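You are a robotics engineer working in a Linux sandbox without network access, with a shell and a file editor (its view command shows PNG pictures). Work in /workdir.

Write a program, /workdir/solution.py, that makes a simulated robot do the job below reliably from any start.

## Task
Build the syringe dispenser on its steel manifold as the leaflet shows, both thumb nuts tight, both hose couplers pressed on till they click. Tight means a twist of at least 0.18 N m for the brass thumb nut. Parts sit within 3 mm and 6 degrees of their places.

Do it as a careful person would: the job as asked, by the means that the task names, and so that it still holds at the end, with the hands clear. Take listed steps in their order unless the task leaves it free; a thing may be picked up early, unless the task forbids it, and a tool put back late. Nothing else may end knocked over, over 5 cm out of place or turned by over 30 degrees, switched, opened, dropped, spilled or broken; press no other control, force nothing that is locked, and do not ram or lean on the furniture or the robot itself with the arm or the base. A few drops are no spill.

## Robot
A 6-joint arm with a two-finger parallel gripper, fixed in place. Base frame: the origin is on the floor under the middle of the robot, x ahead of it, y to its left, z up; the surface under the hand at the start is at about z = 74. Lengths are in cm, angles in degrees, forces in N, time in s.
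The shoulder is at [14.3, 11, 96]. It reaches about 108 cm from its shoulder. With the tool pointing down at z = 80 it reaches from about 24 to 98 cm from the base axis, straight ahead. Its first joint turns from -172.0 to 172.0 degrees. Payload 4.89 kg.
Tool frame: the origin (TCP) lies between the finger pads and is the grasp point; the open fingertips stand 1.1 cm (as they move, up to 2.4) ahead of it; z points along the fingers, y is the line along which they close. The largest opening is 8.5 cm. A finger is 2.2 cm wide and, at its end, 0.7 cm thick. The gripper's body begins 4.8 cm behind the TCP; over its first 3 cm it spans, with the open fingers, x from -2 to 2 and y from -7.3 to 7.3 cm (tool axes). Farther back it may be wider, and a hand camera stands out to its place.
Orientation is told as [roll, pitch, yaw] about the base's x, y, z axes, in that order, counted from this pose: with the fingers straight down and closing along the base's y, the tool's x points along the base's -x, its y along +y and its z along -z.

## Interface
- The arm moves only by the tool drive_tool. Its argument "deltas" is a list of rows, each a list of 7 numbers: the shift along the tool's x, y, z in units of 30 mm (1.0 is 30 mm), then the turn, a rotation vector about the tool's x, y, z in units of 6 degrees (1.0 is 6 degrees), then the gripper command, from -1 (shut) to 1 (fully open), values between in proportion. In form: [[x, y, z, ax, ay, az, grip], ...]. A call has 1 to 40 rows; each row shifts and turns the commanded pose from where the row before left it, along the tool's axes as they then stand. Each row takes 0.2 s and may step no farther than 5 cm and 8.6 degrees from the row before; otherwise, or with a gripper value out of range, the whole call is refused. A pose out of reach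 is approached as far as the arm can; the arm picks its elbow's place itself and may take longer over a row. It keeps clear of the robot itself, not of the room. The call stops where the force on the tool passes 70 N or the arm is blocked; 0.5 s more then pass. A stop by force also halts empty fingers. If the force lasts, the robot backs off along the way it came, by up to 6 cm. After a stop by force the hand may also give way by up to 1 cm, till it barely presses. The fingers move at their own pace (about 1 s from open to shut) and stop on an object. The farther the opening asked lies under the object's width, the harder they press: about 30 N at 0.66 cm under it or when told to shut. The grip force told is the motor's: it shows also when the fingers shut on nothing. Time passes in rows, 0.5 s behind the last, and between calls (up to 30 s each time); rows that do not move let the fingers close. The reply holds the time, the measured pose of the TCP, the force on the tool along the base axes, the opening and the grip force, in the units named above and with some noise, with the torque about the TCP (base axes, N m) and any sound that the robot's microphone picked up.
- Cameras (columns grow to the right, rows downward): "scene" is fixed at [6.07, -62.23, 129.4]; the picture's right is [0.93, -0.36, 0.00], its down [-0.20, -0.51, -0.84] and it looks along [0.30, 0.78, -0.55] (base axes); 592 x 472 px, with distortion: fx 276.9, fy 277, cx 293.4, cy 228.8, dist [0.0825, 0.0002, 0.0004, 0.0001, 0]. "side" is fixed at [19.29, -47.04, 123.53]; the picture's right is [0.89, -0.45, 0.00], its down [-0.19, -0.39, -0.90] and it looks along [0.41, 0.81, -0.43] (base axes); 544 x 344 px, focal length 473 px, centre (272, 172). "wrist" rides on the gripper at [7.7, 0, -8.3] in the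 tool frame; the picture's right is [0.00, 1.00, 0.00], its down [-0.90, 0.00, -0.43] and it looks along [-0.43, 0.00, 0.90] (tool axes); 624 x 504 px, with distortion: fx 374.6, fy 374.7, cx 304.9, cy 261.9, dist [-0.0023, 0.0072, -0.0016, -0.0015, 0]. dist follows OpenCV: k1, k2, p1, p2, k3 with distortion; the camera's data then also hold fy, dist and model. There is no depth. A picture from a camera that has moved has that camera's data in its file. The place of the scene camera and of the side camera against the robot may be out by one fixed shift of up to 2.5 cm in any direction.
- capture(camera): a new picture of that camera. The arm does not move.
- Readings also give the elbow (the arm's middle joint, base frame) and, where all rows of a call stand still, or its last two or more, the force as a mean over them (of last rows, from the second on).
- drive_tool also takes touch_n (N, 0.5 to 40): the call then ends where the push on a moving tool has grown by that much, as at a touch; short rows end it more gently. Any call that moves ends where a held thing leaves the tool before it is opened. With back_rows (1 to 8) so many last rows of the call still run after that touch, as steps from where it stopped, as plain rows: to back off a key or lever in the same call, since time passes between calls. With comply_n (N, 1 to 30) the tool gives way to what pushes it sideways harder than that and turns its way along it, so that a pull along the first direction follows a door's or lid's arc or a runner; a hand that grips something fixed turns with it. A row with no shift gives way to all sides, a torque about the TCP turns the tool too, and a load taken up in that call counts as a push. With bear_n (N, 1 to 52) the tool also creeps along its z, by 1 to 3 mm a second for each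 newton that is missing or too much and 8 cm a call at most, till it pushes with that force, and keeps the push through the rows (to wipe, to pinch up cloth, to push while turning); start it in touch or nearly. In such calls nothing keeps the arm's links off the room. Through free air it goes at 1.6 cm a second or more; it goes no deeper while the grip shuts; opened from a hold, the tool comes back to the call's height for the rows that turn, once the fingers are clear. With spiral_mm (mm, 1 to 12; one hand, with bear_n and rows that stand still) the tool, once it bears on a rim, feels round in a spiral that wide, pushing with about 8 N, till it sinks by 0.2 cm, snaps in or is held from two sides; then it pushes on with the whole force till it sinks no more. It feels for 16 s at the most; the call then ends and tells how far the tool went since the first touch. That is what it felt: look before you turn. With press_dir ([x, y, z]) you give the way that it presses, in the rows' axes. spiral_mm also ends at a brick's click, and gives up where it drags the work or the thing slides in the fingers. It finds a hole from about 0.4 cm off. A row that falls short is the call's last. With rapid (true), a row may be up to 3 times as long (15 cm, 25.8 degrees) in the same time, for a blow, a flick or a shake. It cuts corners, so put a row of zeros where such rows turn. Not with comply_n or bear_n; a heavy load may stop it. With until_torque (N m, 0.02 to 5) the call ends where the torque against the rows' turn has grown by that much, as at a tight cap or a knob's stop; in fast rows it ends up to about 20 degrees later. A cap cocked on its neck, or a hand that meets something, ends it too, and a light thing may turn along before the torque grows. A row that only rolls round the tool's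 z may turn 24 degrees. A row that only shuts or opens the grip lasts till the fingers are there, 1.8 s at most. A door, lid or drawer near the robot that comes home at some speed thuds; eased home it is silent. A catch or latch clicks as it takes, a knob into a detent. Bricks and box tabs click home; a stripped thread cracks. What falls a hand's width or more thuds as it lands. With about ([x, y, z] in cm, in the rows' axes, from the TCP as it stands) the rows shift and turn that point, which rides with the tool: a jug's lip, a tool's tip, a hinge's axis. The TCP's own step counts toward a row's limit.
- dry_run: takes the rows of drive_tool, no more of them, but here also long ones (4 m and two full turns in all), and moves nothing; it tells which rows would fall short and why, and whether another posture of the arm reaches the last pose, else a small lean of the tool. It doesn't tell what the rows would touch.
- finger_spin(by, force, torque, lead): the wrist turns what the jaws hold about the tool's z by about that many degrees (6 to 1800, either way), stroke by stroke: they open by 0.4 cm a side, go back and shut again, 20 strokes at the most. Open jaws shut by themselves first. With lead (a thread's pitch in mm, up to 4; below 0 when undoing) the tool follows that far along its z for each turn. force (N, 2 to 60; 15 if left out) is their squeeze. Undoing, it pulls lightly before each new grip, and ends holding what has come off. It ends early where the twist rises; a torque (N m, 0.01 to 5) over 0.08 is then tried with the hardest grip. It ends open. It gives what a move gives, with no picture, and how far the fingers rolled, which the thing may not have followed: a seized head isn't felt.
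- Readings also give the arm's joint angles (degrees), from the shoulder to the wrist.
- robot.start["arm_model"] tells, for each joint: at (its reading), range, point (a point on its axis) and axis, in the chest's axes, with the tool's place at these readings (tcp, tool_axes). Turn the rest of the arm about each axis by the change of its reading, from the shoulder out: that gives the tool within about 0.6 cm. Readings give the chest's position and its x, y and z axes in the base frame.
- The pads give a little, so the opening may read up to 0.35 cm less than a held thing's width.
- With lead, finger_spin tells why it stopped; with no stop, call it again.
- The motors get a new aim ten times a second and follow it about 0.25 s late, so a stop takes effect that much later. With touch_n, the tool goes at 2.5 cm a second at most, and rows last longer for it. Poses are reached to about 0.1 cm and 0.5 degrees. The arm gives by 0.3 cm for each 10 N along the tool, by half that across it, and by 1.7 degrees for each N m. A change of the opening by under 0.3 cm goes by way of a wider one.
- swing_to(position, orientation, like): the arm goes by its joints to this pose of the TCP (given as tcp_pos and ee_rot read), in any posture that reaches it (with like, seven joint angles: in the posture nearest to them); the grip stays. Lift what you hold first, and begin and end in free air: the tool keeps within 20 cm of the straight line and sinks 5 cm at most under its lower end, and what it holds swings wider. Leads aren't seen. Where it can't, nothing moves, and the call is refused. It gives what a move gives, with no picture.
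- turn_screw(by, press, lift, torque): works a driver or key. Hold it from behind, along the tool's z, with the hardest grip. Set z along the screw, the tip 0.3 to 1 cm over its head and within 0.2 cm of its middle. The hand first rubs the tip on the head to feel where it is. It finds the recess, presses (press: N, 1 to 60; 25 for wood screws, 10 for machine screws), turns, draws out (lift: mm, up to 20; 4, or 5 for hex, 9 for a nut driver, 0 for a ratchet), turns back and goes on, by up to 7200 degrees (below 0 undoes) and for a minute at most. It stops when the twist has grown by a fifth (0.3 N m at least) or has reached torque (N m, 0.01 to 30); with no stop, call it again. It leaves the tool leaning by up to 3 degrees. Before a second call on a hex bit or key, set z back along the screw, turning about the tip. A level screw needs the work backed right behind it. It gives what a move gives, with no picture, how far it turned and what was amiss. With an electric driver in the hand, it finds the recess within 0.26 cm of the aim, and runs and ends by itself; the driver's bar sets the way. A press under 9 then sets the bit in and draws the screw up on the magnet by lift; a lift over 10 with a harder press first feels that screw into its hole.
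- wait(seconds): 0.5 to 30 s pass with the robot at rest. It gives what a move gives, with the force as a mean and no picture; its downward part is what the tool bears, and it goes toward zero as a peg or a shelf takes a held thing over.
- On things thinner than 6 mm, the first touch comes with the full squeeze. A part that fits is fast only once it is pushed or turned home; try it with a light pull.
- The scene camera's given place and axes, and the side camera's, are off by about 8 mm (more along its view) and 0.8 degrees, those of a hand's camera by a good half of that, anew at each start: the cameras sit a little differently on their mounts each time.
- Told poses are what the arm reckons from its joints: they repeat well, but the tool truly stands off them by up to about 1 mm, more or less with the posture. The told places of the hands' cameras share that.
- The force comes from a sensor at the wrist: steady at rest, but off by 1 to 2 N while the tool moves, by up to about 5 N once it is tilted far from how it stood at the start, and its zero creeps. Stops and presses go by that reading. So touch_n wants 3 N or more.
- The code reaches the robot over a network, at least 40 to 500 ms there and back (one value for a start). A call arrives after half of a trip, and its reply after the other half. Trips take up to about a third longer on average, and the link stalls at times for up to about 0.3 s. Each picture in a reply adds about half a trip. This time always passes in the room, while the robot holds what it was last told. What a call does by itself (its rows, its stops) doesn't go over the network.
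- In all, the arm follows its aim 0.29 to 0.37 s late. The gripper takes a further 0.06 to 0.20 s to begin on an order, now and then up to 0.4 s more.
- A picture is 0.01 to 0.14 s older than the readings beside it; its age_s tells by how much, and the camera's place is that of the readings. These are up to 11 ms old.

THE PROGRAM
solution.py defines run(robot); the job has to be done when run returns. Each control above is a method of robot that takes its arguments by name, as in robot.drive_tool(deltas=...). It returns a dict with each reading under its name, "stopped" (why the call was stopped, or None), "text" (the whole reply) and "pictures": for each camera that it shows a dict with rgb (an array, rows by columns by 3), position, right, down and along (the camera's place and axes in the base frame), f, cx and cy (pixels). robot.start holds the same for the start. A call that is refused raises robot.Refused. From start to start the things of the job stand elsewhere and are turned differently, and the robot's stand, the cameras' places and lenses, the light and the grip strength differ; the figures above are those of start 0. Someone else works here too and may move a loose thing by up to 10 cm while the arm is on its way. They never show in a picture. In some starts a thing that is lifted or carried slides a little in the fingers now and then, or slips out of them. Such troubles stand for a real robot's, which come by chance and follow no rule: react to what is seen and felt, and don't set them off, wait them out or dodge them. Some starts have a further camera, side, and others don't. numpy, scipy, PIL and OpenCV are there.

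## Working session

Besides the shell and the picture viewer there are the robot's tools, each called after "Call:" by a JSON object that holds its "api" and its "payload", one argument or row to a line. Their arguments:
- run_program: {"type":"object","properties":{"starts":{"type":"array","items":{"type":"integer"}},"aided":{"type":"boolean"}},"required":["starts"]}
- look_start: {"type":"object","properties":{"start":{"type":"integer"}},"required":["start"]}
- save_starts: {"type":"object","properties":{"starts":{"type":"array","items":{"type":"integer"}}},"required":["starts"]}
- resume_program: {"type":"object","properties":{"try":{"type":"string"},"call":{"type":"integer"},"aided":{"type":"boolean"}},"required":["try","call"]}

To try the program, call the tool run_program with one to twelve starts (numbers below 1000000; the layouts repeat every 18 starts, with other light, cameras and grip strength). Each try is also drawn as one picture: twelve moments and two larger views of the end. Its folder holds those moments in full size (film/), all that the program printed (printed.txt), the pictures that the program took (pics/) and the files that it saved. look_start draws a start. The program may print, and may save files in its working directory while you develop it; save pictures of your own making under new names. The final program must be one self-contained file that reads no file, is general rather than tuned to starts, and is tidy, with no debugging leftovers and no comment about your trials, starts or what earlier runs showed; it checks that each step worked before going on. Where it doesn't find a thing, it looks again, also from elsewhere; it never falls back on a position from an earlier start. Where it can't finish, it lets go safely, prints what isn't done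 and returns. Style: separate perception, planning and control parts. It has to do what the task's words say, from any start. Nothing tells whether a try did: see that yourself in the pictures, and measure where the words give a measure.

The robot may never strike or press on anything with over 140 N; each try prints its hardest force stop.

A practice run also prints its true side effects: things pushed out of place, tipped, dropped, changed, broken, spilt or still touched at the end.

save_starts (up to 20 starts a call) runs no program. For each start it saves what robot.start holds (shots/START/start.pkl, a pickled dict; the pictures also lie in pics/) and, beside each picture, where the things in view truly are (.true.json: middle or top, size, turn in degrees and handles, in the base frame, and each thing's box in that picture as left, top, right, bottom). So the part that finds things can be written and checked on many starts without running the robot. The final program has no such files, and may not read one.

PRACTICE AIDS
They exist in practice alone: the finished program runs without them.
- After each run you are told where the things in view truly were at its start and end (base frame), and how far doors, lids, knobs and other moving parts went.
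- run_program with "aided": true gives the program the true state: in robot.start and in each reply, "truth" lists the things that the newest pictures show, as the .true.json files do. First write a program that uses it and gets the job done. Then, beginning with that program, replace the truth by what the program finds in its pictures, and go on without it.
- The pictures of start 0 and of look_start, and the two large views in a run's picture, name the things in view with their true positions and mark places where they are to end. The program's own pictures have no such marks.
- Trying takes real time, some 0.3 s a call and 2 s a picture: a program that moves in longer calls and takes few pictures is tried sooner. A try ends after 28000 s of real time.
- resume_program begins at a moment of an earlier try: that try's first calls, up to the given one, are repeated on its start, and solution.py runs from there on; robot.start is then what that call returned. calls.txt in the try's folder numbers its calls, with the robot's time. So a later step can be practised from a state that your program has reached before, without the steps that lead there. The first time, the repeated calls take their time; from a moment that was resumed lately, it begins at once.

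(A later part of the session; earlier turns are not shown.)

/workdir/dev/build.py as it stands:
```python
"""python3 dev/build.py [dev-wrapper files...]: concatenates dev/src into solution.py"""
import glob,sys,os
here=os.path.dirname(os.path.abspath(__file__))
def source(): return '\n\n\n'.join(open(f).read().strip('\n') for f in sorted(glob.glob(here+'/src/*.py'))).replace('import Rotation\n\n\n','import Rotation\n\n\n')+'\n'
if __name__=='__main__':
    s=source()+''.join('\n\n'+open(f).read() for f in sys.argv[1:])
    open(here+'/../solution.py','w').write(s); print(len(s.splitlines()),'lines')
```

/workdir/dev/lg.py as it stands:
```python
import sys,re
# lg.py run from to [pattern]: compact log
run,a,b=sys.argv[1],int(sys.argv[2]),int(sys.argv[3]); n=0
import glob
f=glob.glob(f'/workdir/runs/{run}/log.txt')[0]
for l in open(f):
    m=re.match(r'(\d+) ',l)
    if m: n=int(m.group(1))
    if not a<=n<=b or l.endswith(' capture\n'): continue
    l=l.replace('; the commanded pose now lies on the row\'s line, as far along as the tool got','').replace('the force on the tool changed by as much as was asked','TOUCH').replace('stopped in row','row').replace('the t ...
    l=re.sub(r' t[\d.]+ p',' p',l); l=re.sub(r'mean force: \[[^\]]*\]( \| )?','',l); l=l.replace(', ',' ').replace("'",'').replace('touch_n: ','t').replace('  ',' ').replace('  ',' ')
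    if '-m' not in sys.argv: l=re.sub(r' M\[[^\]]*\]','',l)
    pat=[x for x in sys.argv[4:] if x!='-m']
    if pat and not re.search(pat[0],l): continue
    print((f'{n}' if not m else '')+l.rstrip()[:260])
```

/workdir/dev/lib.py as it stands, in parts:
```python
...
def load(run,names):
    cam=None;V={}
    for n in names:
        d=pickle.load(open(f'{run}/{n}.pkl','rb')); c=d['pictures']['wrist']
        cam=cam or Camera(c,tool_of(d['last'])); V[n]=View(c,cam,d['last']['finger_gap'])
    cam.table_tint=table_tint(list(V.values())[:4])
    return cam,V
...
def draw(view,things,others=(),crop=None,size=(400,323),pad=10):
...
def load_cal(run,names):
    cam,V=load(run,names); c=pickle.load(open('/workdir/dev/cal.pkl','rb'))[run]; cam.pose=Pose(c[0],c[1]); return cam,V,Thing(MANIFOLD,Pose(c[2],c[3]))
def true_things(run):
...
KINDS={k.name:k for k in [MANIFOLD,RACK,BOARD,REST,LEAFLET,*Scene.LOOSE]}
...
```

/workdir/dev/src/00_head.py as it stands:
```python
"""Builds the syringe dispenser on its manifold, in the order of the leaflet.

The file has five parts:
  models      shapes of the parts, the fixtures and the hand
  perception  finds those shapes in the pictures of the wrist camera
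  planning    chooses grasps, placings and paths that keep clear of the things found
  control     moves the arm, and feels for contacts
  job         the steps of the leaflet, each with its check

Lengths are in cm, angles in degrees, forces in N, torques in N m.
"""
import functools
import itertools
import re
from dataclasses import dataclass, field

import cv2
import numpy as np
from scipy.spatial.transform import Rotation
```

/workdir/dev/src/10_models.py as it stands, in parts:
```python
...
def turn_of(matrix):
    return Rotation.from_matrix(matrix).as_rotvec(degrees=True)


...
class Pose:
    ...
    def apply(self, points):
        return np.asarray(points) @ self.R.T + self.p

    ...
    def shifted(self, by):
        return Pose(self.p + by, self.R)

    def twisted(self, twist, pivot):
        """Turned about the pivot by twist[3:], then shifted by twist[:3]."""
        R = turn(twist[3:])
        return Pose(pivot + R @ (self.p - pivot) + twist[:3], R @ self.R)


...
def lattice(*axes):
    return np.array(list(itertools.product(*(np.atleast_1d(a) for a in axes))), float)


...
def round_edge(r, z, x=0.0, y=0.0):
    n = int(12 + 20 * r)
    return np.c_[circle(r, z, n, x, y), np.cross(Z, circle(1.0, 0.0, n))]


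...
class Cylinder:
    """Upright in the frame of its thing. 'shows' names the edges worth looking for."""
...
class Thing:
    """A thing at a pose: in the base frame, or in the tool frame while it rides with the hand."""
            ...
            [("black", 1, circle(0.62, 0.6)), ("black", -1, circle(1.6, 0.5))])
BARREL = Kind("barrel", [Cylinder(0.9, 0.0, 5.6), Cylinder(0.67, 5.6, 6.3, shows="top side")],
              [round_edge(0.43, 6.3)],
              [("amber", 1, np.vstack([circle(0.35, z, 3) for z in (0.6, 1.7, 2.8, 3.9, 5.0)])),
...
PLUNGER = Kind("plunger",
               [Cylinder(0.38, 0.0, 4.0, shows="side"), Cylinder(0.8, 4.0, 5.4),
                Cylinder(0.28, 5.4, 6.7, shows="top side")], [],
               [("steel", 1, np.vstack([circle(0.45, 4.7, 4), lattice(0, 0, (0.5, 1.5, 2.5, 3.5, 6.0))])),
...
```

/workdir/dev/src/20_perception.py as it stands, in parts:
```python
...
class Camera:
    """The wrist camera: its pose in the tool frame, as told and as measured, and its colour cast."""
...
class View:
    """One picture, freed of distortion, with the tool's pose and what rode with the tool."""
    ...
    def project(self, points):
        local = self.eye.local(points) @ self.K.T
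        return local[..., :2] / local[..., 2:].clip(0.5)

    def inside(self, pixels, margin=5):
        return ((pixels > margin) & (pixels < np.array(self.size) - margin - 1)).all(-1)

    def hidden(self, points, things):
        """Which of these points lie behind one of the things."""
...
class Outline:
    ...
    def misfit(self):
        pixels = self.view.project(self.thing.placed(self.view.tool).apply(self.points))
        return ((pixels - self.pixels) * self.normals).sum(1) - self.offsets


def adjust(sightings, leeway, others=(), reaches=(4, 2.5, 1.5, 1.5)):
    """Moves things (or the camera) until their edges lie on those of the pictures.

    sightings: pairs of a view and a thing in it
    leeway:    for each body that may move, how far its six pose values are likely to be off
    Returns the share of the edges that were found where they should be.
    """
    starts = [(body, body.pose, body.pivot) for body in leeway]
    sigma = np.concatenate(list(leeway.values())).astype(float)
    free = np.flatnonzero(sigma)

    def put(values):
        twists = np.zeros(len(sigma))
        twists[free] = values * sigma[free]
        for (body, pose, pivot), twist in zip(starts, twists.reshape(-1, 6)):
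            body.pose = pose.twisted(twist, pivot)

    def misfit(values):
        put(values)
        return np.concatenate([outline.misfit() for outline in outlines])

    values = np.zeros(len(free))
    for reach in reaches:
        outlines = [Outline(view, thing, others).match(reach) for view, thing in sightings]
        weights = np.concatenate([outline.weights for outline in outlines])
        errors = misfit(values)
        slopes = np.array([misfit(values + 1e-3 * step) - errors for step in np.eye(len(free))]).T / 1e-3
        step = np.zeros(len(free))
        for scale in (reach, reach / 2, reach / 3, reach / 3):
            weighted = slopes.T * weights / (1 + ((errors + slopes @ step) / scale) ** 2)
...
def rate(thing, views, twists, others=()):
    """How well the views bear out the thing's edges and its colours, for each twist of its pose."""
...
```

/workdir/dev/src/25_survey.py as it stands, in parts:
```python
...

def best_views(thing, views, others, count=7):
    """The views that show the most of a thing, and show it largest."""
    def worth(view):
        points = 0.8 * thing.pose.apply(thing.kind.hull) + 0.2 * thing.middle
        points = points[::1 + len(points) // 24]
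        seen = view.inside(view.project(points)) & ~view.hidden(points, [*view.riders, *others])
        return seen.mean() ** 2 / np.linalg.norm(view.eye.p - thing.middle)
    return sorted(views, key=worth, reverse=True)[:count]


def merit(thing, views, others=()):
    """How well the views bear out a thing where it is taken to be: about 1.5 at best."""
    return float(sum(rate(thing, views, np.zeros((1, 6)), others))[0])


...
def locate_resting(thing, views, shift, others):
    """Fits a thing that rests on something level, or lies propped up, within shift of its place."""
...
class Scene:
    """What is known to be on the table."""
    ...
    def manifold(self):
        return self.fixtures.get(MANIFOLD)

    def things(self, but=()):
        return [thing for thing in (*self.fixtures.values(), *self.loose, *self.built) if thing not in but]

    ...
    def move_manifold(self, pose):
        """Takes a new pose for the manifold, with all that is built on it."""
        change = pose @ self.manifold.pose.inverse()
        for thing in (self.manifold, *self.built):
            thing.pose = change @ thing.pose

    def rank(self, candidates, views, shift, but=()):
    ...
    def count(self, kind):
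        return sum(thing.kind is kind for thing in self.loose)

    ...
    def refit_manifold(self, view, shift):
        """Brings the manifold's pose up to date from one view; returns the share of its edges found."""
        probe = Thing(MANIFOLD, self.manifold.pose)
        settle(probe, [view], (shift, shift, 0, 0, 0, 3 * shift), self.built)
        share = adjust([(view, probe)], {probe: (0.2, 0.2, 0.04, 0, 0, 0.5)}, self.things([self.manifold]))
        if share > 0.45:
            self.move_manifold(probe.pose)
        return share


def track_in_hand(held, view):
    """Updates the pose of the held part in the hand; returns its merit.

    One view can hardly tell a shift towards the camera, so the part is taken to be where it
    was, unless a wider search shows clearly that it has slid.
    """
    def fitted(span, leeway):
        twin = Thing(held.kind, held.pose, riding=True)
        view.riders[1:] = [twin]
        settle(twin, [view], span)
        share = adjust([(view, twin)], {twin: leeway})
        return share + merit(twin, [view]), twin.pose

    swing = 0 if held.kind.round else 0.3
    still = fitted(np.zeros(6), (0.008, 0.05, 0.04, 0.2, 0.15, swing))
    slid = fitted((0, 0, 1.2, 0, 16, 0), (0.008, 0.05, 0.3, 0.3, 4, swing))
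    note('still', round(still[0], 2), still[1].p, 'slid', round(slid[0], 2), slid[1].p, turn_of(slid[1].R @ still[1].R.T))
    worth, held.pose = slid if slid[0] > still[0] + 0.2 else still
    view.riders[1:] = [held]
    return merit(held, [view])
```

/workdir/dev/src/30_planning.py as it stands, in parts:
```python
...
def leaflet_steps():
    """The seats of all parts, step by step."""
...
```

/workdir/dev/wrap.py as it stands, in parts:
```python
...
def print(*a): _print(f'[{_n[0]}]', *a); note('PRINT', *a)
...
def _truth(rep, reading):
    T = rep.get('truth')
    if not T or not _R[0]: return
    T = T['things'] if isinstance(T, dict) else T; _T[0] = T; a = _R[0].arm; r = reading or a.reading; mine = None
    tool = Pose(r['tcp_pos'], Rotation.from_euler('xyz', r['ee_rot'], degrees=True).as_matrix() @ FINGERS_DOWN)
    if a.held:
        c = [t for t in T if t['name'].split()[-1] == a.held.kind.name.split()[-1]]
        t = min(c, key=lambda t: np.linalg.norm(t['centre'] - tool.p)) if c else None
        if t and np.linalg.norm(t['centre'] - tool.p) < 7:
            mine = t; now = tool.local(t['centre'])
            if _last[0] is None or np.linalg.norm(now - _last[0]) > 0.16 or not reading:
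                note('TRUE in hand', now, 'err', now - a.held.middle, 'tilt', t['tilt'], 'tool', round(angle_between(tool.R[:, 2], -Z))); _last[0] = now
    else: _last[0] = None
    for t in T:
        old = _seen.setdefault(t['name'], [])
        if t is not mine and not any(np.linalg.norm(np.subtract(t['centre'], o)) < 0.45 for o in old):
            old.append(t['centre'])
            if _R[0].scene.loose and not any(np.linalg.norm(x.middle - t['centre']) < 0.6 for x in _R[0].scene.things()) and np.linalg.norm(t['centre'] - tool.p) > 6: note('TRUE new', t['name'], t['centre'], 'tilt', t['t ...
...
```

View /tmp/m.png

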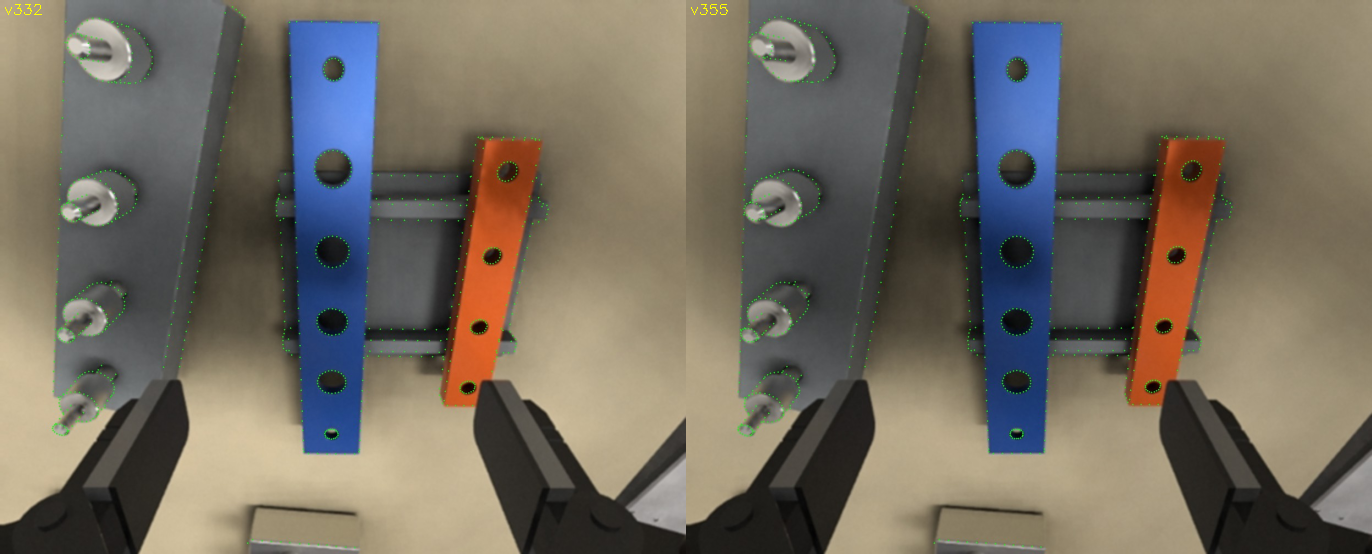

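```bash
cd /workdir; cat >> dev/lib.py <<'EOF'
import json
def picture(run,n):
    f=f'/workdir/runs/{run}/pics/{n:03d}_wrist'; c=json.load(open(f+'.json')); c['rgb']=cv2.imread(f+'.png')[...,::-1]; return c
def replay(run,n,views=None):
    s=pickle.load(open(f'/workdir/runs/{run}/s{n:03d}.pkl','rb'))
    T=lambda t,r=False:Thing(KINDS[t[0]],Pose(t[1],Rotation.from_matrix(t[2]).as_matrix()),r)
    cam=Camera.__new__(Camera); cam.pose=Pose(*s['cam']); cam.told=Pose(*s['told']); cam.table_tint=s['tint']
    sc=Scene(); sc.level=s['level']; sc.table=s['table']; sc.fixtures={KINDS[t[0]]:T(t) for t in s['fixtures']}; sc.loose=[T(t) for t in s['loose']]; sc.built=[T(t) for t in s['built']]
    held=s['held'] and T(s['held'],True)
    return sc,View(picture(run,n),cam,float(np.clip(s['reading']['finger_gap'],0,OPEN)),held),held
def loglines(run):
    n=0
    for l in open(f'/workdir/runs/{run}/log.txt'):
        if l[0].isdigit(): n=int(l.split()[0])
        yield n,l.strip()
def note(*a): pass
EOF
ls runs/012_start3/pics | tail -3; cat > /tmp/t.py <<'EOF'
import sys; sys.path.insert(0,'/workdir/dev')
from lib import *
for s in (3,6,11,15,17,10):
    run=f'012_start{s}'; k=None; E={}; rim=0; tot=0; big=[]
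    for n,l in loglines(run):
        if l.startswith('# PICK'): k=l[7:l.index('[')].strip()
        if 'TRUE in hand' in l:
            e=np.array(l.split('err [')[1].split(']')[0].split(),float); E.setdefault(k,[]).append(e)
            if abs(e).max()>.22: big.append((n,k[:4],e.tolist()))
        if 'spiral_mm\': 3' in l: rim+=1
        if 'MOUNT' in l: tot+=1
    print(s,{k[:6]:np.median(v,0).round(2).tolist() for k,v in E.items()},'rim',rim,'/',tot,big[:4],len(big))
EOF
python3 /tmp/t.py; grep -h "calib" runs/012_*/log.txt; python3 dev/lg.py 012_start17 128 133
```

```text
592_wrist.png
594_wrist.json
594_wrist.png
3 {'seal r': [0.06, 0.0, -0.17], 'barrel': [-0.0, 0.02, -0.11], 'spacer': [0.1, -0.02, -0.1], 'clamp ': [0.04, -0.02, -0.09], 'plunge': [0.04, -0.01, -0.05]} rim 7 / 21 [(125, 'seal', [0.25, 0.01, -0.29]), (146, 'seal', [0.24, -0.07, -0.25]), (167, 'seal', [0.24, 0.02, -0.33])] 3
6 {'seal r': [0.14, 0.02, -0.09], 'barrel': [0.07, 0.02, -0.07], 'spacer': [0.11, 0.01, -0.11], 'clamp ': [0.11, 0.02, -0.07], 'plunge': [-0.04, -0.02, 0.26]} rim 9 / 20 [(401, 'plun', [-0.02, -0.02, 0.31]), (403, 'plun', [-0.07, -0.0, 0.28]), (405, 'plun', [-0.06, -0.04, 0.25]), (407, 'plun', [-0.1, -0.08, 0.27])] 23
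11 {'seal r': [0.05, 0.0, -0.12], 'barrel': [0.02, 0.0, -0.09], 'spacer': [0.02, 0.02, -0.09], 'clamp ': [0.07, 0.0, -0.11], 'plunge': [0.09, 0.0, -0.07]} rim 3 / 22 [(179, 'barr', [0.31, -0.03, -0.09]), (181, 'barr', [0.26, -0.03, -0.14]), (183, 'barr', [0.25, 0.0, -0.13]), (417, 'plun', [0.25, -0.02, -0.1])] 4
15 {'seal r': [-0.02, 0.06, -0.1], 'barrel': [-0.04, -0.04, -0.1], 'spacer': [-0.07, -0.03, -0.08], 'clamp ': [-0.03, -0.02, -0.1], 'plunge': [-0.01, 0.04, 0.05]} rim 3 / 22 [(389, 'plun', [0.31, -0.02, -0.17])] 1
17 {'seal r': [0.0, 0.0, -0.15], 'barrel': [-0.02, 0.01, -0.1], 'spacer': [0.02, 0.02, -0.13], 'clamp ': [-0.0, -0.02, -0.1], 'plunge': [0.08, 0.03, -0.15]} rim 6 / 22 [(264, 'barr', [-0.03, -0.05, -0.26]), (562, 'plun', [0.02, 0.04, -0.27])] 2
10 {'seal r': [0.02, 0.03, -0.1], 'barrel': [-0.01, 0.03, -0.04], 'spacer': [0.03, 0.02, -0.07]} rim 3 / 12 [] 0
   # calib 0.82 [ 8.18  0.11 -8.39] [71.98 22.33 73.94]
   # calib 0.8 [ 7.31 -0.16 -7.81] [60.58  7.56 73.91]
   # calib 0.83 [ 8.54 -0.43 -8.45] [71.15 15.16 73.92]
   # calib 0.85 [ 8.3   0.18 -8.94] [69.01 29.73 73.89]
   # calib 0.78 [ 7.88  0.13 -8.5 ] [57.61 19.96 73.9 ]
   # calib 0.77 [ 7.33  0.26 -7.65] [68.73 13.34 73.93]
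128 8r [ -0.04 0.06 -11.7 ] g2.6 p[70.06 31.49 90.82] e[0.3 -0.2 -31.5] F[0.3 0.2 -0.8] g2.59/0.2
129 1r [0. 0. 0.] g5.5 p[70.06 31.5 90.8] e[0.3 -0.2 -31.5] F[0.1 0.2 -1.0] g5.47/0.1
130 # confirm seal ring 0.92 1.76 [ 0.04 -0.05 -0.04]
130 # TRUE seat seal ring [-0.05 -0.04 0.05] tilt 0
130 # PICK seal ring [51.79 43.72 73.89] [0. 0. 1.]
131 12r [18.25 -9.78 5.54] g8.5 p[51.76 43.7 85.23] e[-0.2 0.2 -99.7] F[0.4 0.8 -0.2] g8.48/0.2
132 # PRINT Trying again: the seal ring is not where it was.
133 5r [ 0.01 -0.01 -4.25] g8.5 p[51.74 43.71 89.49] e[-0.1 0.2 -99.7] F[-0.1 0.3 -0.6] g8.48/0.0
```

```bash
cd /workdir; cat >> dev/lib.py <<'EOF'
@functools.lru_cache(None)
def _pics(run):
    caps=[n for n,l in loglines(run) if l.endswith(' capture') and l[0].isdigit()]
    files=sorted(glob.glob(f'/workdir/runs/{run}/pics/*_wrist.png'),key=lambda f:int(os.path.basename(f).split('_')[0]))
    return dict(zip(caps,files[len(files)-len(caps):]))
def picture(run,n):
    f=_pics(run)[n][:-4]; c=json.load(open(f+'.json')); c['rgb']=cv2.imread(f+'.png')[...,::-1]; return c
EOF
ls runs/012_start3/pics | grep wrist.png | head -4; cat > /tmp/t.py <<'EOF'
import sys; sys.path.insert(0,'/workdir/dev')
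from lib import *
tiles=[]
sc,v,h=replay('012_start17',132); tiles.append(draw(v,[t for t in sc.loose if np.linalg.norm(t.middle-(51.8,43.7,75))<4],sc.things(),True,(380,480),25))
for run,n in (('012_start3',391),('012_start3',442),('012_start6',363),('012_start11',[n for n,l in loglines('012_start11') if 'MOUNT plunger' in l][0]+2),('012_start15',[n for n,l in loglines('012_start15') if 'MOUNT plunger' in l][0]+2)):
    sc,v,h=replay(run,n); tiles.append(draw(v,[h],[],True,(220,480),22))
cv2.imwrite('/tmp/m.png',np.hstack(tiles))
EOF
python3 /tmp/t.py
```

```text
000_wrist.png
003_wrist.png
006_wrist.png
008_wrist.png
```

View /tmp/m.png

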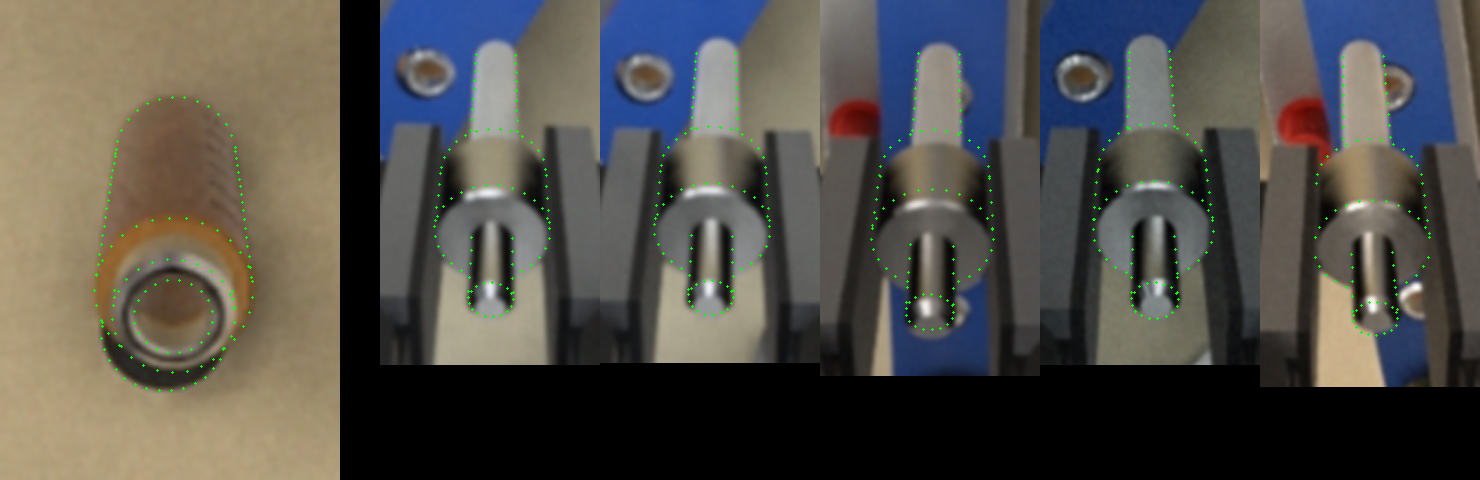

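```bash
cd /workdir/dev; cat > ed.py <<'EOF'
def sub(f,a,b):
    f='/workdir/dev/src/'+f if f[0].isdigit() else '/workdir/dev/'+f
    s=open(f).read(); assert s.count(a)==1,(f,a,s.count(a)); open(f,'w').write(s.replace(a,b))
def span(f,a,b,new):
    f='/workdir/dev/src/'+f if f[0].isdigit() else '/workdir/dev/'+f
    s=open(f).read(); assert s.count(a)==1,(f,a,s.count(a)); i=s.index(a); j=s.index(b,i) if b else len(s); open(f,'w').write(s[:i]+new+s[j:])
EOF
python3 - <<'EOF'
from ed import *
sub('00_head.py',"from scipy.spatial","from scipy.linalg import block_diag\nfrom scipy.spatial")
span('20_perception.py',"    leeway:    for each body","    def misfit(values):",'''    leeway:    for each body that may move, how far its six pose values are likely to be off,
               or a list of the twists (of likely size) that it may make
    Returns the share of the edges that were found where they should be.
    """
    starts = [(body, body.pose, body.pivot) for body in leeway]
    modes = block_diag(*(np.diag(ways) if np.ndim(ways) == 1 else ways for ways in leeway.values()))
    modes = modes[modes.any(axis=1)]

    def put(values):
        for (body, pose, pivot), twist in zip(starts, (values @ modes).reshape(-1, 6)):
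            body.pose = pose.twisted(twist, pivot)

''')
s=open('src/20_perception.py').read().replace('len(free)','len(modes)'); open('src/20_perception.py','w').write(s)
sub('25_survey.py','''        for thing in (self.manifold, *self.built):
            thing.pose = change @ thing.pose
''','''        self.manifold.pose = pose
        for thing in self.built:
            thing.pose = change @ thing.pose
''')
sub('25_survey.py',"{probe: (0.2, 0.2, 0.04, 0, 0, 0.5)}","{probe: (0.2, 0.2, 0, 0, 0, 0.5)}")
span('25_survey.py',"def track_in_hand(held, view):",None,'''def track_in_hand(held, view, way):
    """Updates the pose of the held part in the hand; returns its merit.

    One view can hardly tell a shift towards the camera, so the part is only sought along 'way'
    (a direction in the tool frame), and as swung between the pads only if that fits far better.
    """
    def fitted(swings):
        twin = Thing(held.kind, held.pose, riding=True)
        view.riders[1:] = [twin]
        steps = lattice(np.linspace(-1.5, 1.5, 51), swings)
        twists = steps @ [[*way, 0, 0, 0], [0, 0, 0, 0, 1, 0]]
        best = np.argmax(sum(rate(twin, [view], twists)) - 0.1 * abs(steps[:, 0]))
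        twin.pose = twin.pose.twisted(twists[best], twin.pivot)
        sway = np.diag((0, 0.05, 0, 0.1, np.ptp(swings) / 20, 0 if held.kind.round else 0.3))
        share = adjust([(view, twin)], {twin: [[*(0.08 * way), 0, 0, 0], *sway]}, reaches=(3, 2, 1.5))
        return share + merit(twin, [view]), twin.pose

    slid, swung = fitted([0.0]), fitted(np.arange(-30, 31, 2.0))
    note('slid', round(slid[0], 2), slid[1].p - held.pose.p, 'swung', round(swung[0], 2), turn_of(swung[1].R @ slid[1].R.T)[1].round(1))
    held.pose = (swung if swung[0] > slid[0] + 0.35 else slid)[1]
    view.riders[1:] = [held]
    return merit(held, [view])
''')
sub('10_models.py','''[Cylinder(0.38, 0.0, 4.0, shows="side"), Cylinder(0.8, 4.0, 5.4),
                Cylinder(0.28, 5.4, 6.7, shows="top side")], [],''','''[Cylinder(0.38, 0.03, 4.0, shows="side foot"), Cylinder(0.79, 4.05, 5.38),
                Cylinder(0.28, 5.38, 6.66, shows="top side")], [],''')
EOF
cat > /tmp/t.py <<'EOF'
import sys; sys.path.insert(0,'/workdir/dev')
from lib import *
import lib
N=[]; lib.note=lambda *a:N.append(a)
for s in (3,6,11,15,17,10):
    run=f'012_start{s}'; L=list(loglines(run)); R={}
    for n in [n+2 for n,l in L if 'MOUNT' in l]:
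        if n not in lib._pics(run): continue
        sc,v,h=replay(run,n); p0=h.pose; tr=[np.array(l.split('err [')[1].split(']')[0].split(),float) for m,l in L if m==n and 'TRUE in' in l]
        if abs(np.linalg.det(pickle.load(open(f'/workdir/runs/{run}/s{n:03d}.pkl','rb'))['held'][2])-1)>1e-3: continue
        up=v.tool.R[2]; m=track_in_hand(h,v,up); a=N[-1]; dz=(h.pose.p-p0.p)[2]; h.pose=p0
        track_in_hand(h,v,np.cross(Y,up)); dx=(h.pose.p-p0.p)[0]
        R.setdefault(h.kind.name.split()[-1][:4],[]).append(f"{dx:+.2f}"+(f"({tr[0][0]:+.2f})" if tr else '')+(f" SW{a[4]-a[1]:.2f}" if a[4]-a[1]>.2 else '')+(f" m{m:.1f}" if m<1 else ''))
    print(s,' | '.join(k+' '+' '.join(v[:4]) for k,v in R.items()))
EOF
python3 /tmp/t.py
```

```text
3 coup -0.03 -0.06 | ring -0.13(+0.04) SW0.20 -0.07(-0.02) SW0.24 -0.06(+0.08) SW0.23 -0.13(-0.05) | barr -0.08(-0.03) -0.23(-0.06) -0.07(-0.01) -0.09(+0.06) | slee -0.02(+0.15) -0.08 | plat -0.02(+0.03) | nut -0.07 -0.12 | plun -0.64(-0.00) SW0.33 m0.9 -0.08(+0.02) -0.08(+0.11) -0.03(+0.11)
6 coup -0.03 -0.02 | ring -0.00(+0.11) -0.03(+0.10) -0.05(+0.17) -0.04(+0.14) | barr -0.06(+0.04) -0.23(-0.01) +0.54(+0.10) +0.19(+0.12) SW0.24 | slee -0.04(+0.11) m0.9 -0.03 m0.9 | plat +0.00(+0.10) | nut -0.07 -0.10 | plun -0.19(-0.09) -0.19(-0.05) +0.09(-0.04) -0.13(+0.05)
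11 coup -0.05 -0.07 | ring -0.08(+0.05) -0.14(-0.01) -0.09(+0.04) -0.11(+0.02) | barr +0.17(+0.26) -0.10(-0.02) -0.09(+0.01) -0.09(+0.02) | slee -0.03 -0.09(+0.03) | plat -0.02(+0.07) | nut -0.15 -0.06 | plun -0.04(+0.07) -0.09(+0.03) -0.09(-0.02) +0.01(+0.14)
15 coup -0.02 +0.01 | ring +0.03(+0.01) +0.03(-0.01) +0.02(-0.04) -0.01(-0.04) | barr +0.09(-0.05) +0.03(-0.03) +0.02(-0.01) +0.04(-0.01) | slee +0.03(-0.09) m0.8 +0.02 m1.0 | plat +0.01(-0.04) | nut -0.03 -0.10 | plun -0.09(+0.13) -0.02(+0.16) SW0.29 -0.06(+0.03) -0.10(-0.11)
17 coup -0.02 +0.04 | ring -0.06(+0.06) -0.08(+0.02) -0.16(-0.06) -0.08(-0.06) | barr -0.03(-0.03) -0.20(-0.02) -0.26(-0.04) -0.04(-0.02) | slee -0.06(-0.02) -0.07 | plat -0.09(-0.02) | nut -0.16 -0.06 | plun -0.09(-0.08) SW0.28 +0.03(+0.13) +0.48(+0.06) -0.02(+0.12)
10 coup -0.04 -0.07 | ring -0.04(+0.06) -0.12(-0.08) -0.07(+0.03) -0.11(+0.01) | barr -0.05(-0.04) -0.07(-0.03) -0.05(-0.06) -0.04(+0.02) | slee -0.04(+0.03) m0.9 -0.13 m0.9
```

```bash
cd /workdir/dev; cat > /tmp/t.py <<'EOF'
import sys; sys.path.insert(0,'/workdir/dev')
from lib import *
import lib
tiles=[]
for s,kind,i in ((6,'barrel',2),(6,'barrel',1),(17,'barrel',2),(3,'plunger',0),(17,'plunger',2),(6,'plunger',0),(15,'spacer',0)):
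    run=f'012_start{s}'; n=[n+2 for n,l in loglines(run) if 'MOUNT '+kind in l][i]
    sc,v,h=replay(run,n); tiles.append(draw(v,[h],[],True,(215,440),25))
    st=np.linspace(-.8,.8,17); e,c=rate(h,[v],np.outer(st,[1,0,0,0,0,0])); print(s,kind,'E',' '.join(f'{x*100:.0f}' for x in e),' C',' '.join(f'{x*100:.0f}' for x in c))
cv2.imwrite('/tmp/m.png',np.hstack(tiles))
EOF
python3 /tmp/t.py
```

```text
6 barrel E 42 43 46 49 55 61 63 68 70 62 52 51 50 52 48 46 49  C 23 19 12 15 12 28 32 49 43 50 59 66 67 66 72 73 57
6 barrel E 48 47 51 56 62 66 67 70 73 65 60 55 55 58 54 51 56  C 72 60 61 55 51 56 57 47 46 45 47 51 51 50 55 56 59
17 barrel E 42 46 50 55 63 68 67 74 72 65 64 61 63 63 57 62 59  C 57 56 54 51 57 60 56 49 50 48 47 53 50 51 51 50 64
3 plunger E 51 53 55 55 58 67 76 80 76 64 59 56 55 52 48 47 50  C 72 72 54 42 17 18 25 10 13 35 30 29 38 30 31 21 30
17 plunger E 44 43 45 48 49 52 61 71 77 72 61 58 56 56 54 52 52  C 28 30 32 22 27 29 29 45 35 13 15 17 35 73 67 63 66
6 plunger E 51 53 53 54 61 74 79 77 60 53 51 49 46 45 47 50 49  C 75 72 69 70 63 72 66 61 52 39 46 45 23 15 19 -1 12
15 spacer E 33 34 37 39 39 36 39 50 57 53 39 35 34 33 29 31 30  C 12 10 9 9 22 21 23 21 23 24 30 42 43 46 46 43 36
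```

View /tmp/m.png

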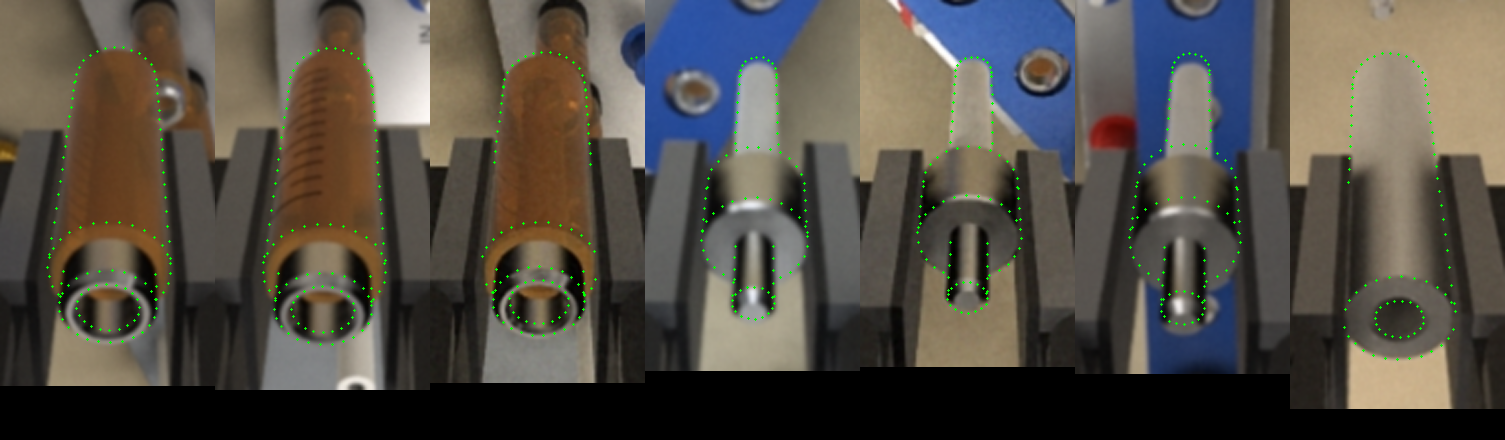

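```bash
cd /workdir/dev; python3 - <<'EOF'
from ed import *
sub('10_models.py','''[Cylinder(0.9, 0.0, 5.6), Cylinder(0.67, 5.6, 6.3, shows="top side")],
              [round_edge(0.43, 6.3)],''','''[Cylinder(0.89, 0.0, 5.58), Cylinder(0.67, 5.58, 6.3, shows="top side")],
              [round_edge(0.55, 6.3)],''')
span('25_survey.py',"def track_in_hand(held, view, way):",None,'''def track_in_hand(held, view, way):
    """Updates the pose of the held part in the hand; returns the share of its edges found.

    One view can hardly tell a shift towards the camera, so the part is only sought along 'way'
    (a direction in the tool frame), and as swung between the pads only if that fits far better.
    """
    def fitted(swings):
        twin = Thing(held.kind, held.pose, riding=True)
        view.riders[1:] = [twin]
        steps = lattice(np.linspace(-1.5, 1.5, 61), swings)
        twists = steps @ [[*way, 0, 0, 0], [0, 0, 0, 0, 1, 0]]
        best = np.argmax(rate(twin, [view], twists)[0] - 0.04 * abs(steps[:, 0]))
        twin.pose = twin.pose.twisted(twists[best], twin.pivot)
        sway = np.diag((0, 0.05, 0, 0.1, np.ptp(swings) / 20, 0 if held.kind.round else 0.3))
        return adjust([(view, twin)], {twin: [[*(0.08 * way), 0, 0, 0], *sway]}, reaches=(3, 2, 1.5)), twin.pose

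    slid, swung = fitted([0.0]), fitted(np.arange(-30, 31, 2.0))
    note('slid', round(slid[0], 2), slid[1].p - held.pose.p, 'swung', round(swung[0], 2), turn_of(swung[1].R @ slid[1].R.T)[1].round(1))
    share, held.pose = swung if swung[0] > slid[0] + 0.25 else slid
    view.riders[1:] = [held]
    return share
''')
EOF
cat > /tmp/t.py <<'EOF'
import sys; sys.path.insert(0,'/workdir/dev')
from lib import *
import lib
N=[]; lib.note=lambda *a:N.append(a); S={}
for s in (3,6,11,15,17,10):
    run=f'012_start{s}'; L=list(loglines(run)); R={}
    for n in [n+2 for n,l in L if 'MOUNT' in l]:
        if n not in lib._pics(run): continue
        sc,v,h=replay(run,n); p0=h.pose; tr=[np.array(l.split('err [')[1].split(']')[0].split(),float) for m,l in L if m==n and 'TRUE in' in l]
        up=v.tool.R[2]; m=track_in_hand(h,v,up); a=N[-1]; h.pose=p0
        track_in_hand(h,v,np.cross(Y,up)); dx=(h.pose.p-p0.p)[0]; k=h.kind.name.split()[-1][:4]
        S.setdefault(k,[]).append((m,a[4]-a[1],dx,tr[0][0] if tr else np.nan,s))
for k,v in S.items():
    v=np.array(v); print(k,'share min',v[:,0].min().round(2),'med',np.median(v[:,0]).round(2),'swing gain max',v[:,1].max().round(2),'dx',v[:,2].mean().round(2),v[:,2].std().round(2),'out',[(int(r[4]),round(r[2],2),round(r[3],2)) for r in v.tolist() if abs(r[2]+.06)>.13])
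EOF
python3 /tmp/t.py
```

```text
coup share min 0.55 med 0.72 swing gain max 0.13 dx -0.03 0.03 out []
ring share min 0.44 med 0.55 swing gain max 0.22 dx -0.06 0.05 out []
barr share min 0.55 med 0.68 swing gain max 0.1 dx -0.03 0.06 out [(11, 0.19, 0.26)]
slee share min 0.7 med 0.75 swing gain max 0.05 dx -0.05 0.04 out []
plat share min 0.67 med 0.8 swing gain max 0.03 dx -0.02 0.04 out []
nut share min 0.45 med 0.51 swing gain max 0.12 dx -0.09 0.04 out []
plun share min 0.55 med 0.72 swing gain max 0.25 dx -0.03 0.08 out [(6, 0.09, -0.04), (6, 0.23, 0.17)]
```

```bash
cd /workdir/dev; python3 - <<'EOF'
from ed import *
sub('25_survey.py','''    share, held.pose = swung if swung[0] > slid[0] + 0.25 else slid
''','''    if swung[0] > slid[0] + 0.3:
        share, held.pose = swung
    else:
        moved = (slid[1].p - held.pose.p) @ way
        share, held.pose = slid[0], slid[1].shifted(-moved * way * (abs(moved) < 0.16))
''')
span('25_survey.py',"def best_views(","def merit(",'''def visibility(thing, view, others):
    """The share of a thing that a view shows."""
    points = 0.8 * thing.pose.apply(thing.kind.hull) + 0.2 * thing.middle
    points = points[::1 + len(points) // 24]
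    return np.mean(view.inside(view.project(points)) & ~view.hidden(points, [*view.riders, *others]))


def best_views(thing, views, others, count=7):
    """The views that show the most of a thing, and show it largest."""
    return sorted(views, key=lambda view: -visibility(thing, view, others) ** 2 / np.linalg.norm(view.eye.p - thing.middle))[:count]


''')
EOF
cat > /tmp/t.py <<'EOF'
import sys; sys.path.insert(0,'/workdir/dev')
from lib import *
import lib
P={};Ng={};C={};Cn={}
def rng(v): v=np.array(v); return ' '.join(f'{a:.2f}..{b:.2f}' for a,b in zip(v.min(0),v.max(0)))
for s in (3,6,11,15,17,10):
    run=f'012_start{s}'; L=list(loglines(run))
    for n,l in L:
        if l.startswith('# PICK') and n+2 in lib._pics(run) and (s,n)!=(17,130):
            sc,v,h=replay(run,n+2); p=np.array(l.split('[')[1].split(']')[0].split(),float); part=min(sc.loose,key=lambda t:np.linalg.norm(t.pose.p-p)); o=sc.things([part])
            p0=part.pose; sh=locate_resting(part,[v],.8,o); P.setdefault(part.kind.name,[]).append((sh,merit(part,[v],o),visibility(part,v,o)))
            if part.kind is PLUNGER:
                for x in RACK_HOLES:
                    t=Thing(PLUNGER,Pose(sc.fixtures[RACK].pose.apply((x,0,.5))))
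                    if min(np.linalg.norm(q.pose.p-t.pose.p) for q in sc.loose)>1 and visibility(t,v,o)>.3: sh=locate_resting(t,[v],.8,o); Ng.setdefault('plunger',[]).append((sh,merit(t,[v],o)))
        if l.startswith('# confirm'):
            sc,v,h=replay(run,n); seats=[q for _,ss in leaflet_steps() for q in ss]; i=len(sc.built); o=sc.things()
            for j,D in ((i,C),(i+1,Cn)):
                q=seats[j]; t=Thing(q.kind,sc.manifold.pose@Pose(q.place)); p0=t.pose.p
                if visibility(t,v,o)<.3 and D is Cn: continue
                sh=adjust([(v,t)],{t:(0.05,0.05,0.15,0,0,0)},o); D.setdefault(q.kind.name,[]).append((sh,merit(t,[v],o),visibility(t,v,o),t.pose.p[2]-p0[2]))
for name,D in (('pick',P),('empty',Ng),('confirm',C),('absent',Cn)):
    print(name)
    for k,v in D.items(): print('  ',k,len(v),rng(v))
EOF
python3 /tmp/t.py
```

```text
pick
   blue coupler 6 0.87..0.93 1.64..1.72 1.00..1.00
   red coupler 6 0.87..0.93 1.64..1.69 1.00..1.00
   seal ring 28 0.80..0.94 1.65..1.79 1.00..1.00
   barrel 25 0.56..0.85 1.44..1.70 1.00..1.00
   spacer sleeve 12 0.95..1.00 1.20..1.58 1.00..1.00
   clamp plate 10 0.90..0.97 1.92..1.96 1.00..1.00
   thumb nut 12 0.50..0.92 1.82..1.94 1.00..1.00
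   plunger 14 0.64..0.88 0.48..0.75 0.83..0.83
empty
   plunger 13 0.04..0.18 -0.21..0.32
confirm
   blue coupler 6 0.79..0.87 1.54..1.61 0.94..1.00 -0.09..-0.05
   red coupler 6 0.71..0.87 1.58..1.64 0.94..1.00 -0.13..-0.05
   seal ring 24 0.73..0.92 1.48..1.78 0.42..0.92 -0.14..0.05
   barrel 24 0.68..0.92 1.58..1.89 1.00..1.00 -0.08..0.10
   spacer sleeve 12 0.72..0.90 0.41..1.62 0.83..1.00 0.01..0.18
   clamp plate 5 0.84..0.96 1.85..1.86 1.00..1.00 0.11..0.18
   thumb nut 10 0.71..0.80 1.83..1.95 0.88..1.00 0.07..0.18
   plunger 8 0.63..0.90 1.27..1.80 0.50..0.83 -0.15..0.22
absent
   red coupler 6 0.12..0.24 0.66..1.05 1.00..1.00 0.02..0.33
   seal ring 24 0.14..0.53 0.22..0.62 0.83..1.00 -0.08..0.09
   barrel 23 0.12..0.29 0.18..0.63 0.94..1.00 -0.12..0.08
   spacer sleeve 4 0.13..0.45 0.04..0.77 0.42..0.50 -0.04..0.04
   clamp plate 6 0.38..0.45 0.50..0.67 0.50..0.88 0.02..0.12
   thumb nut 5 0.19..0.30 0.34..0.50 0.81..0.81 -0.09..0.07
   plunger 8 0.19..0.31 0.23..0.58 0.50..0.61 -0.04..0.06
```

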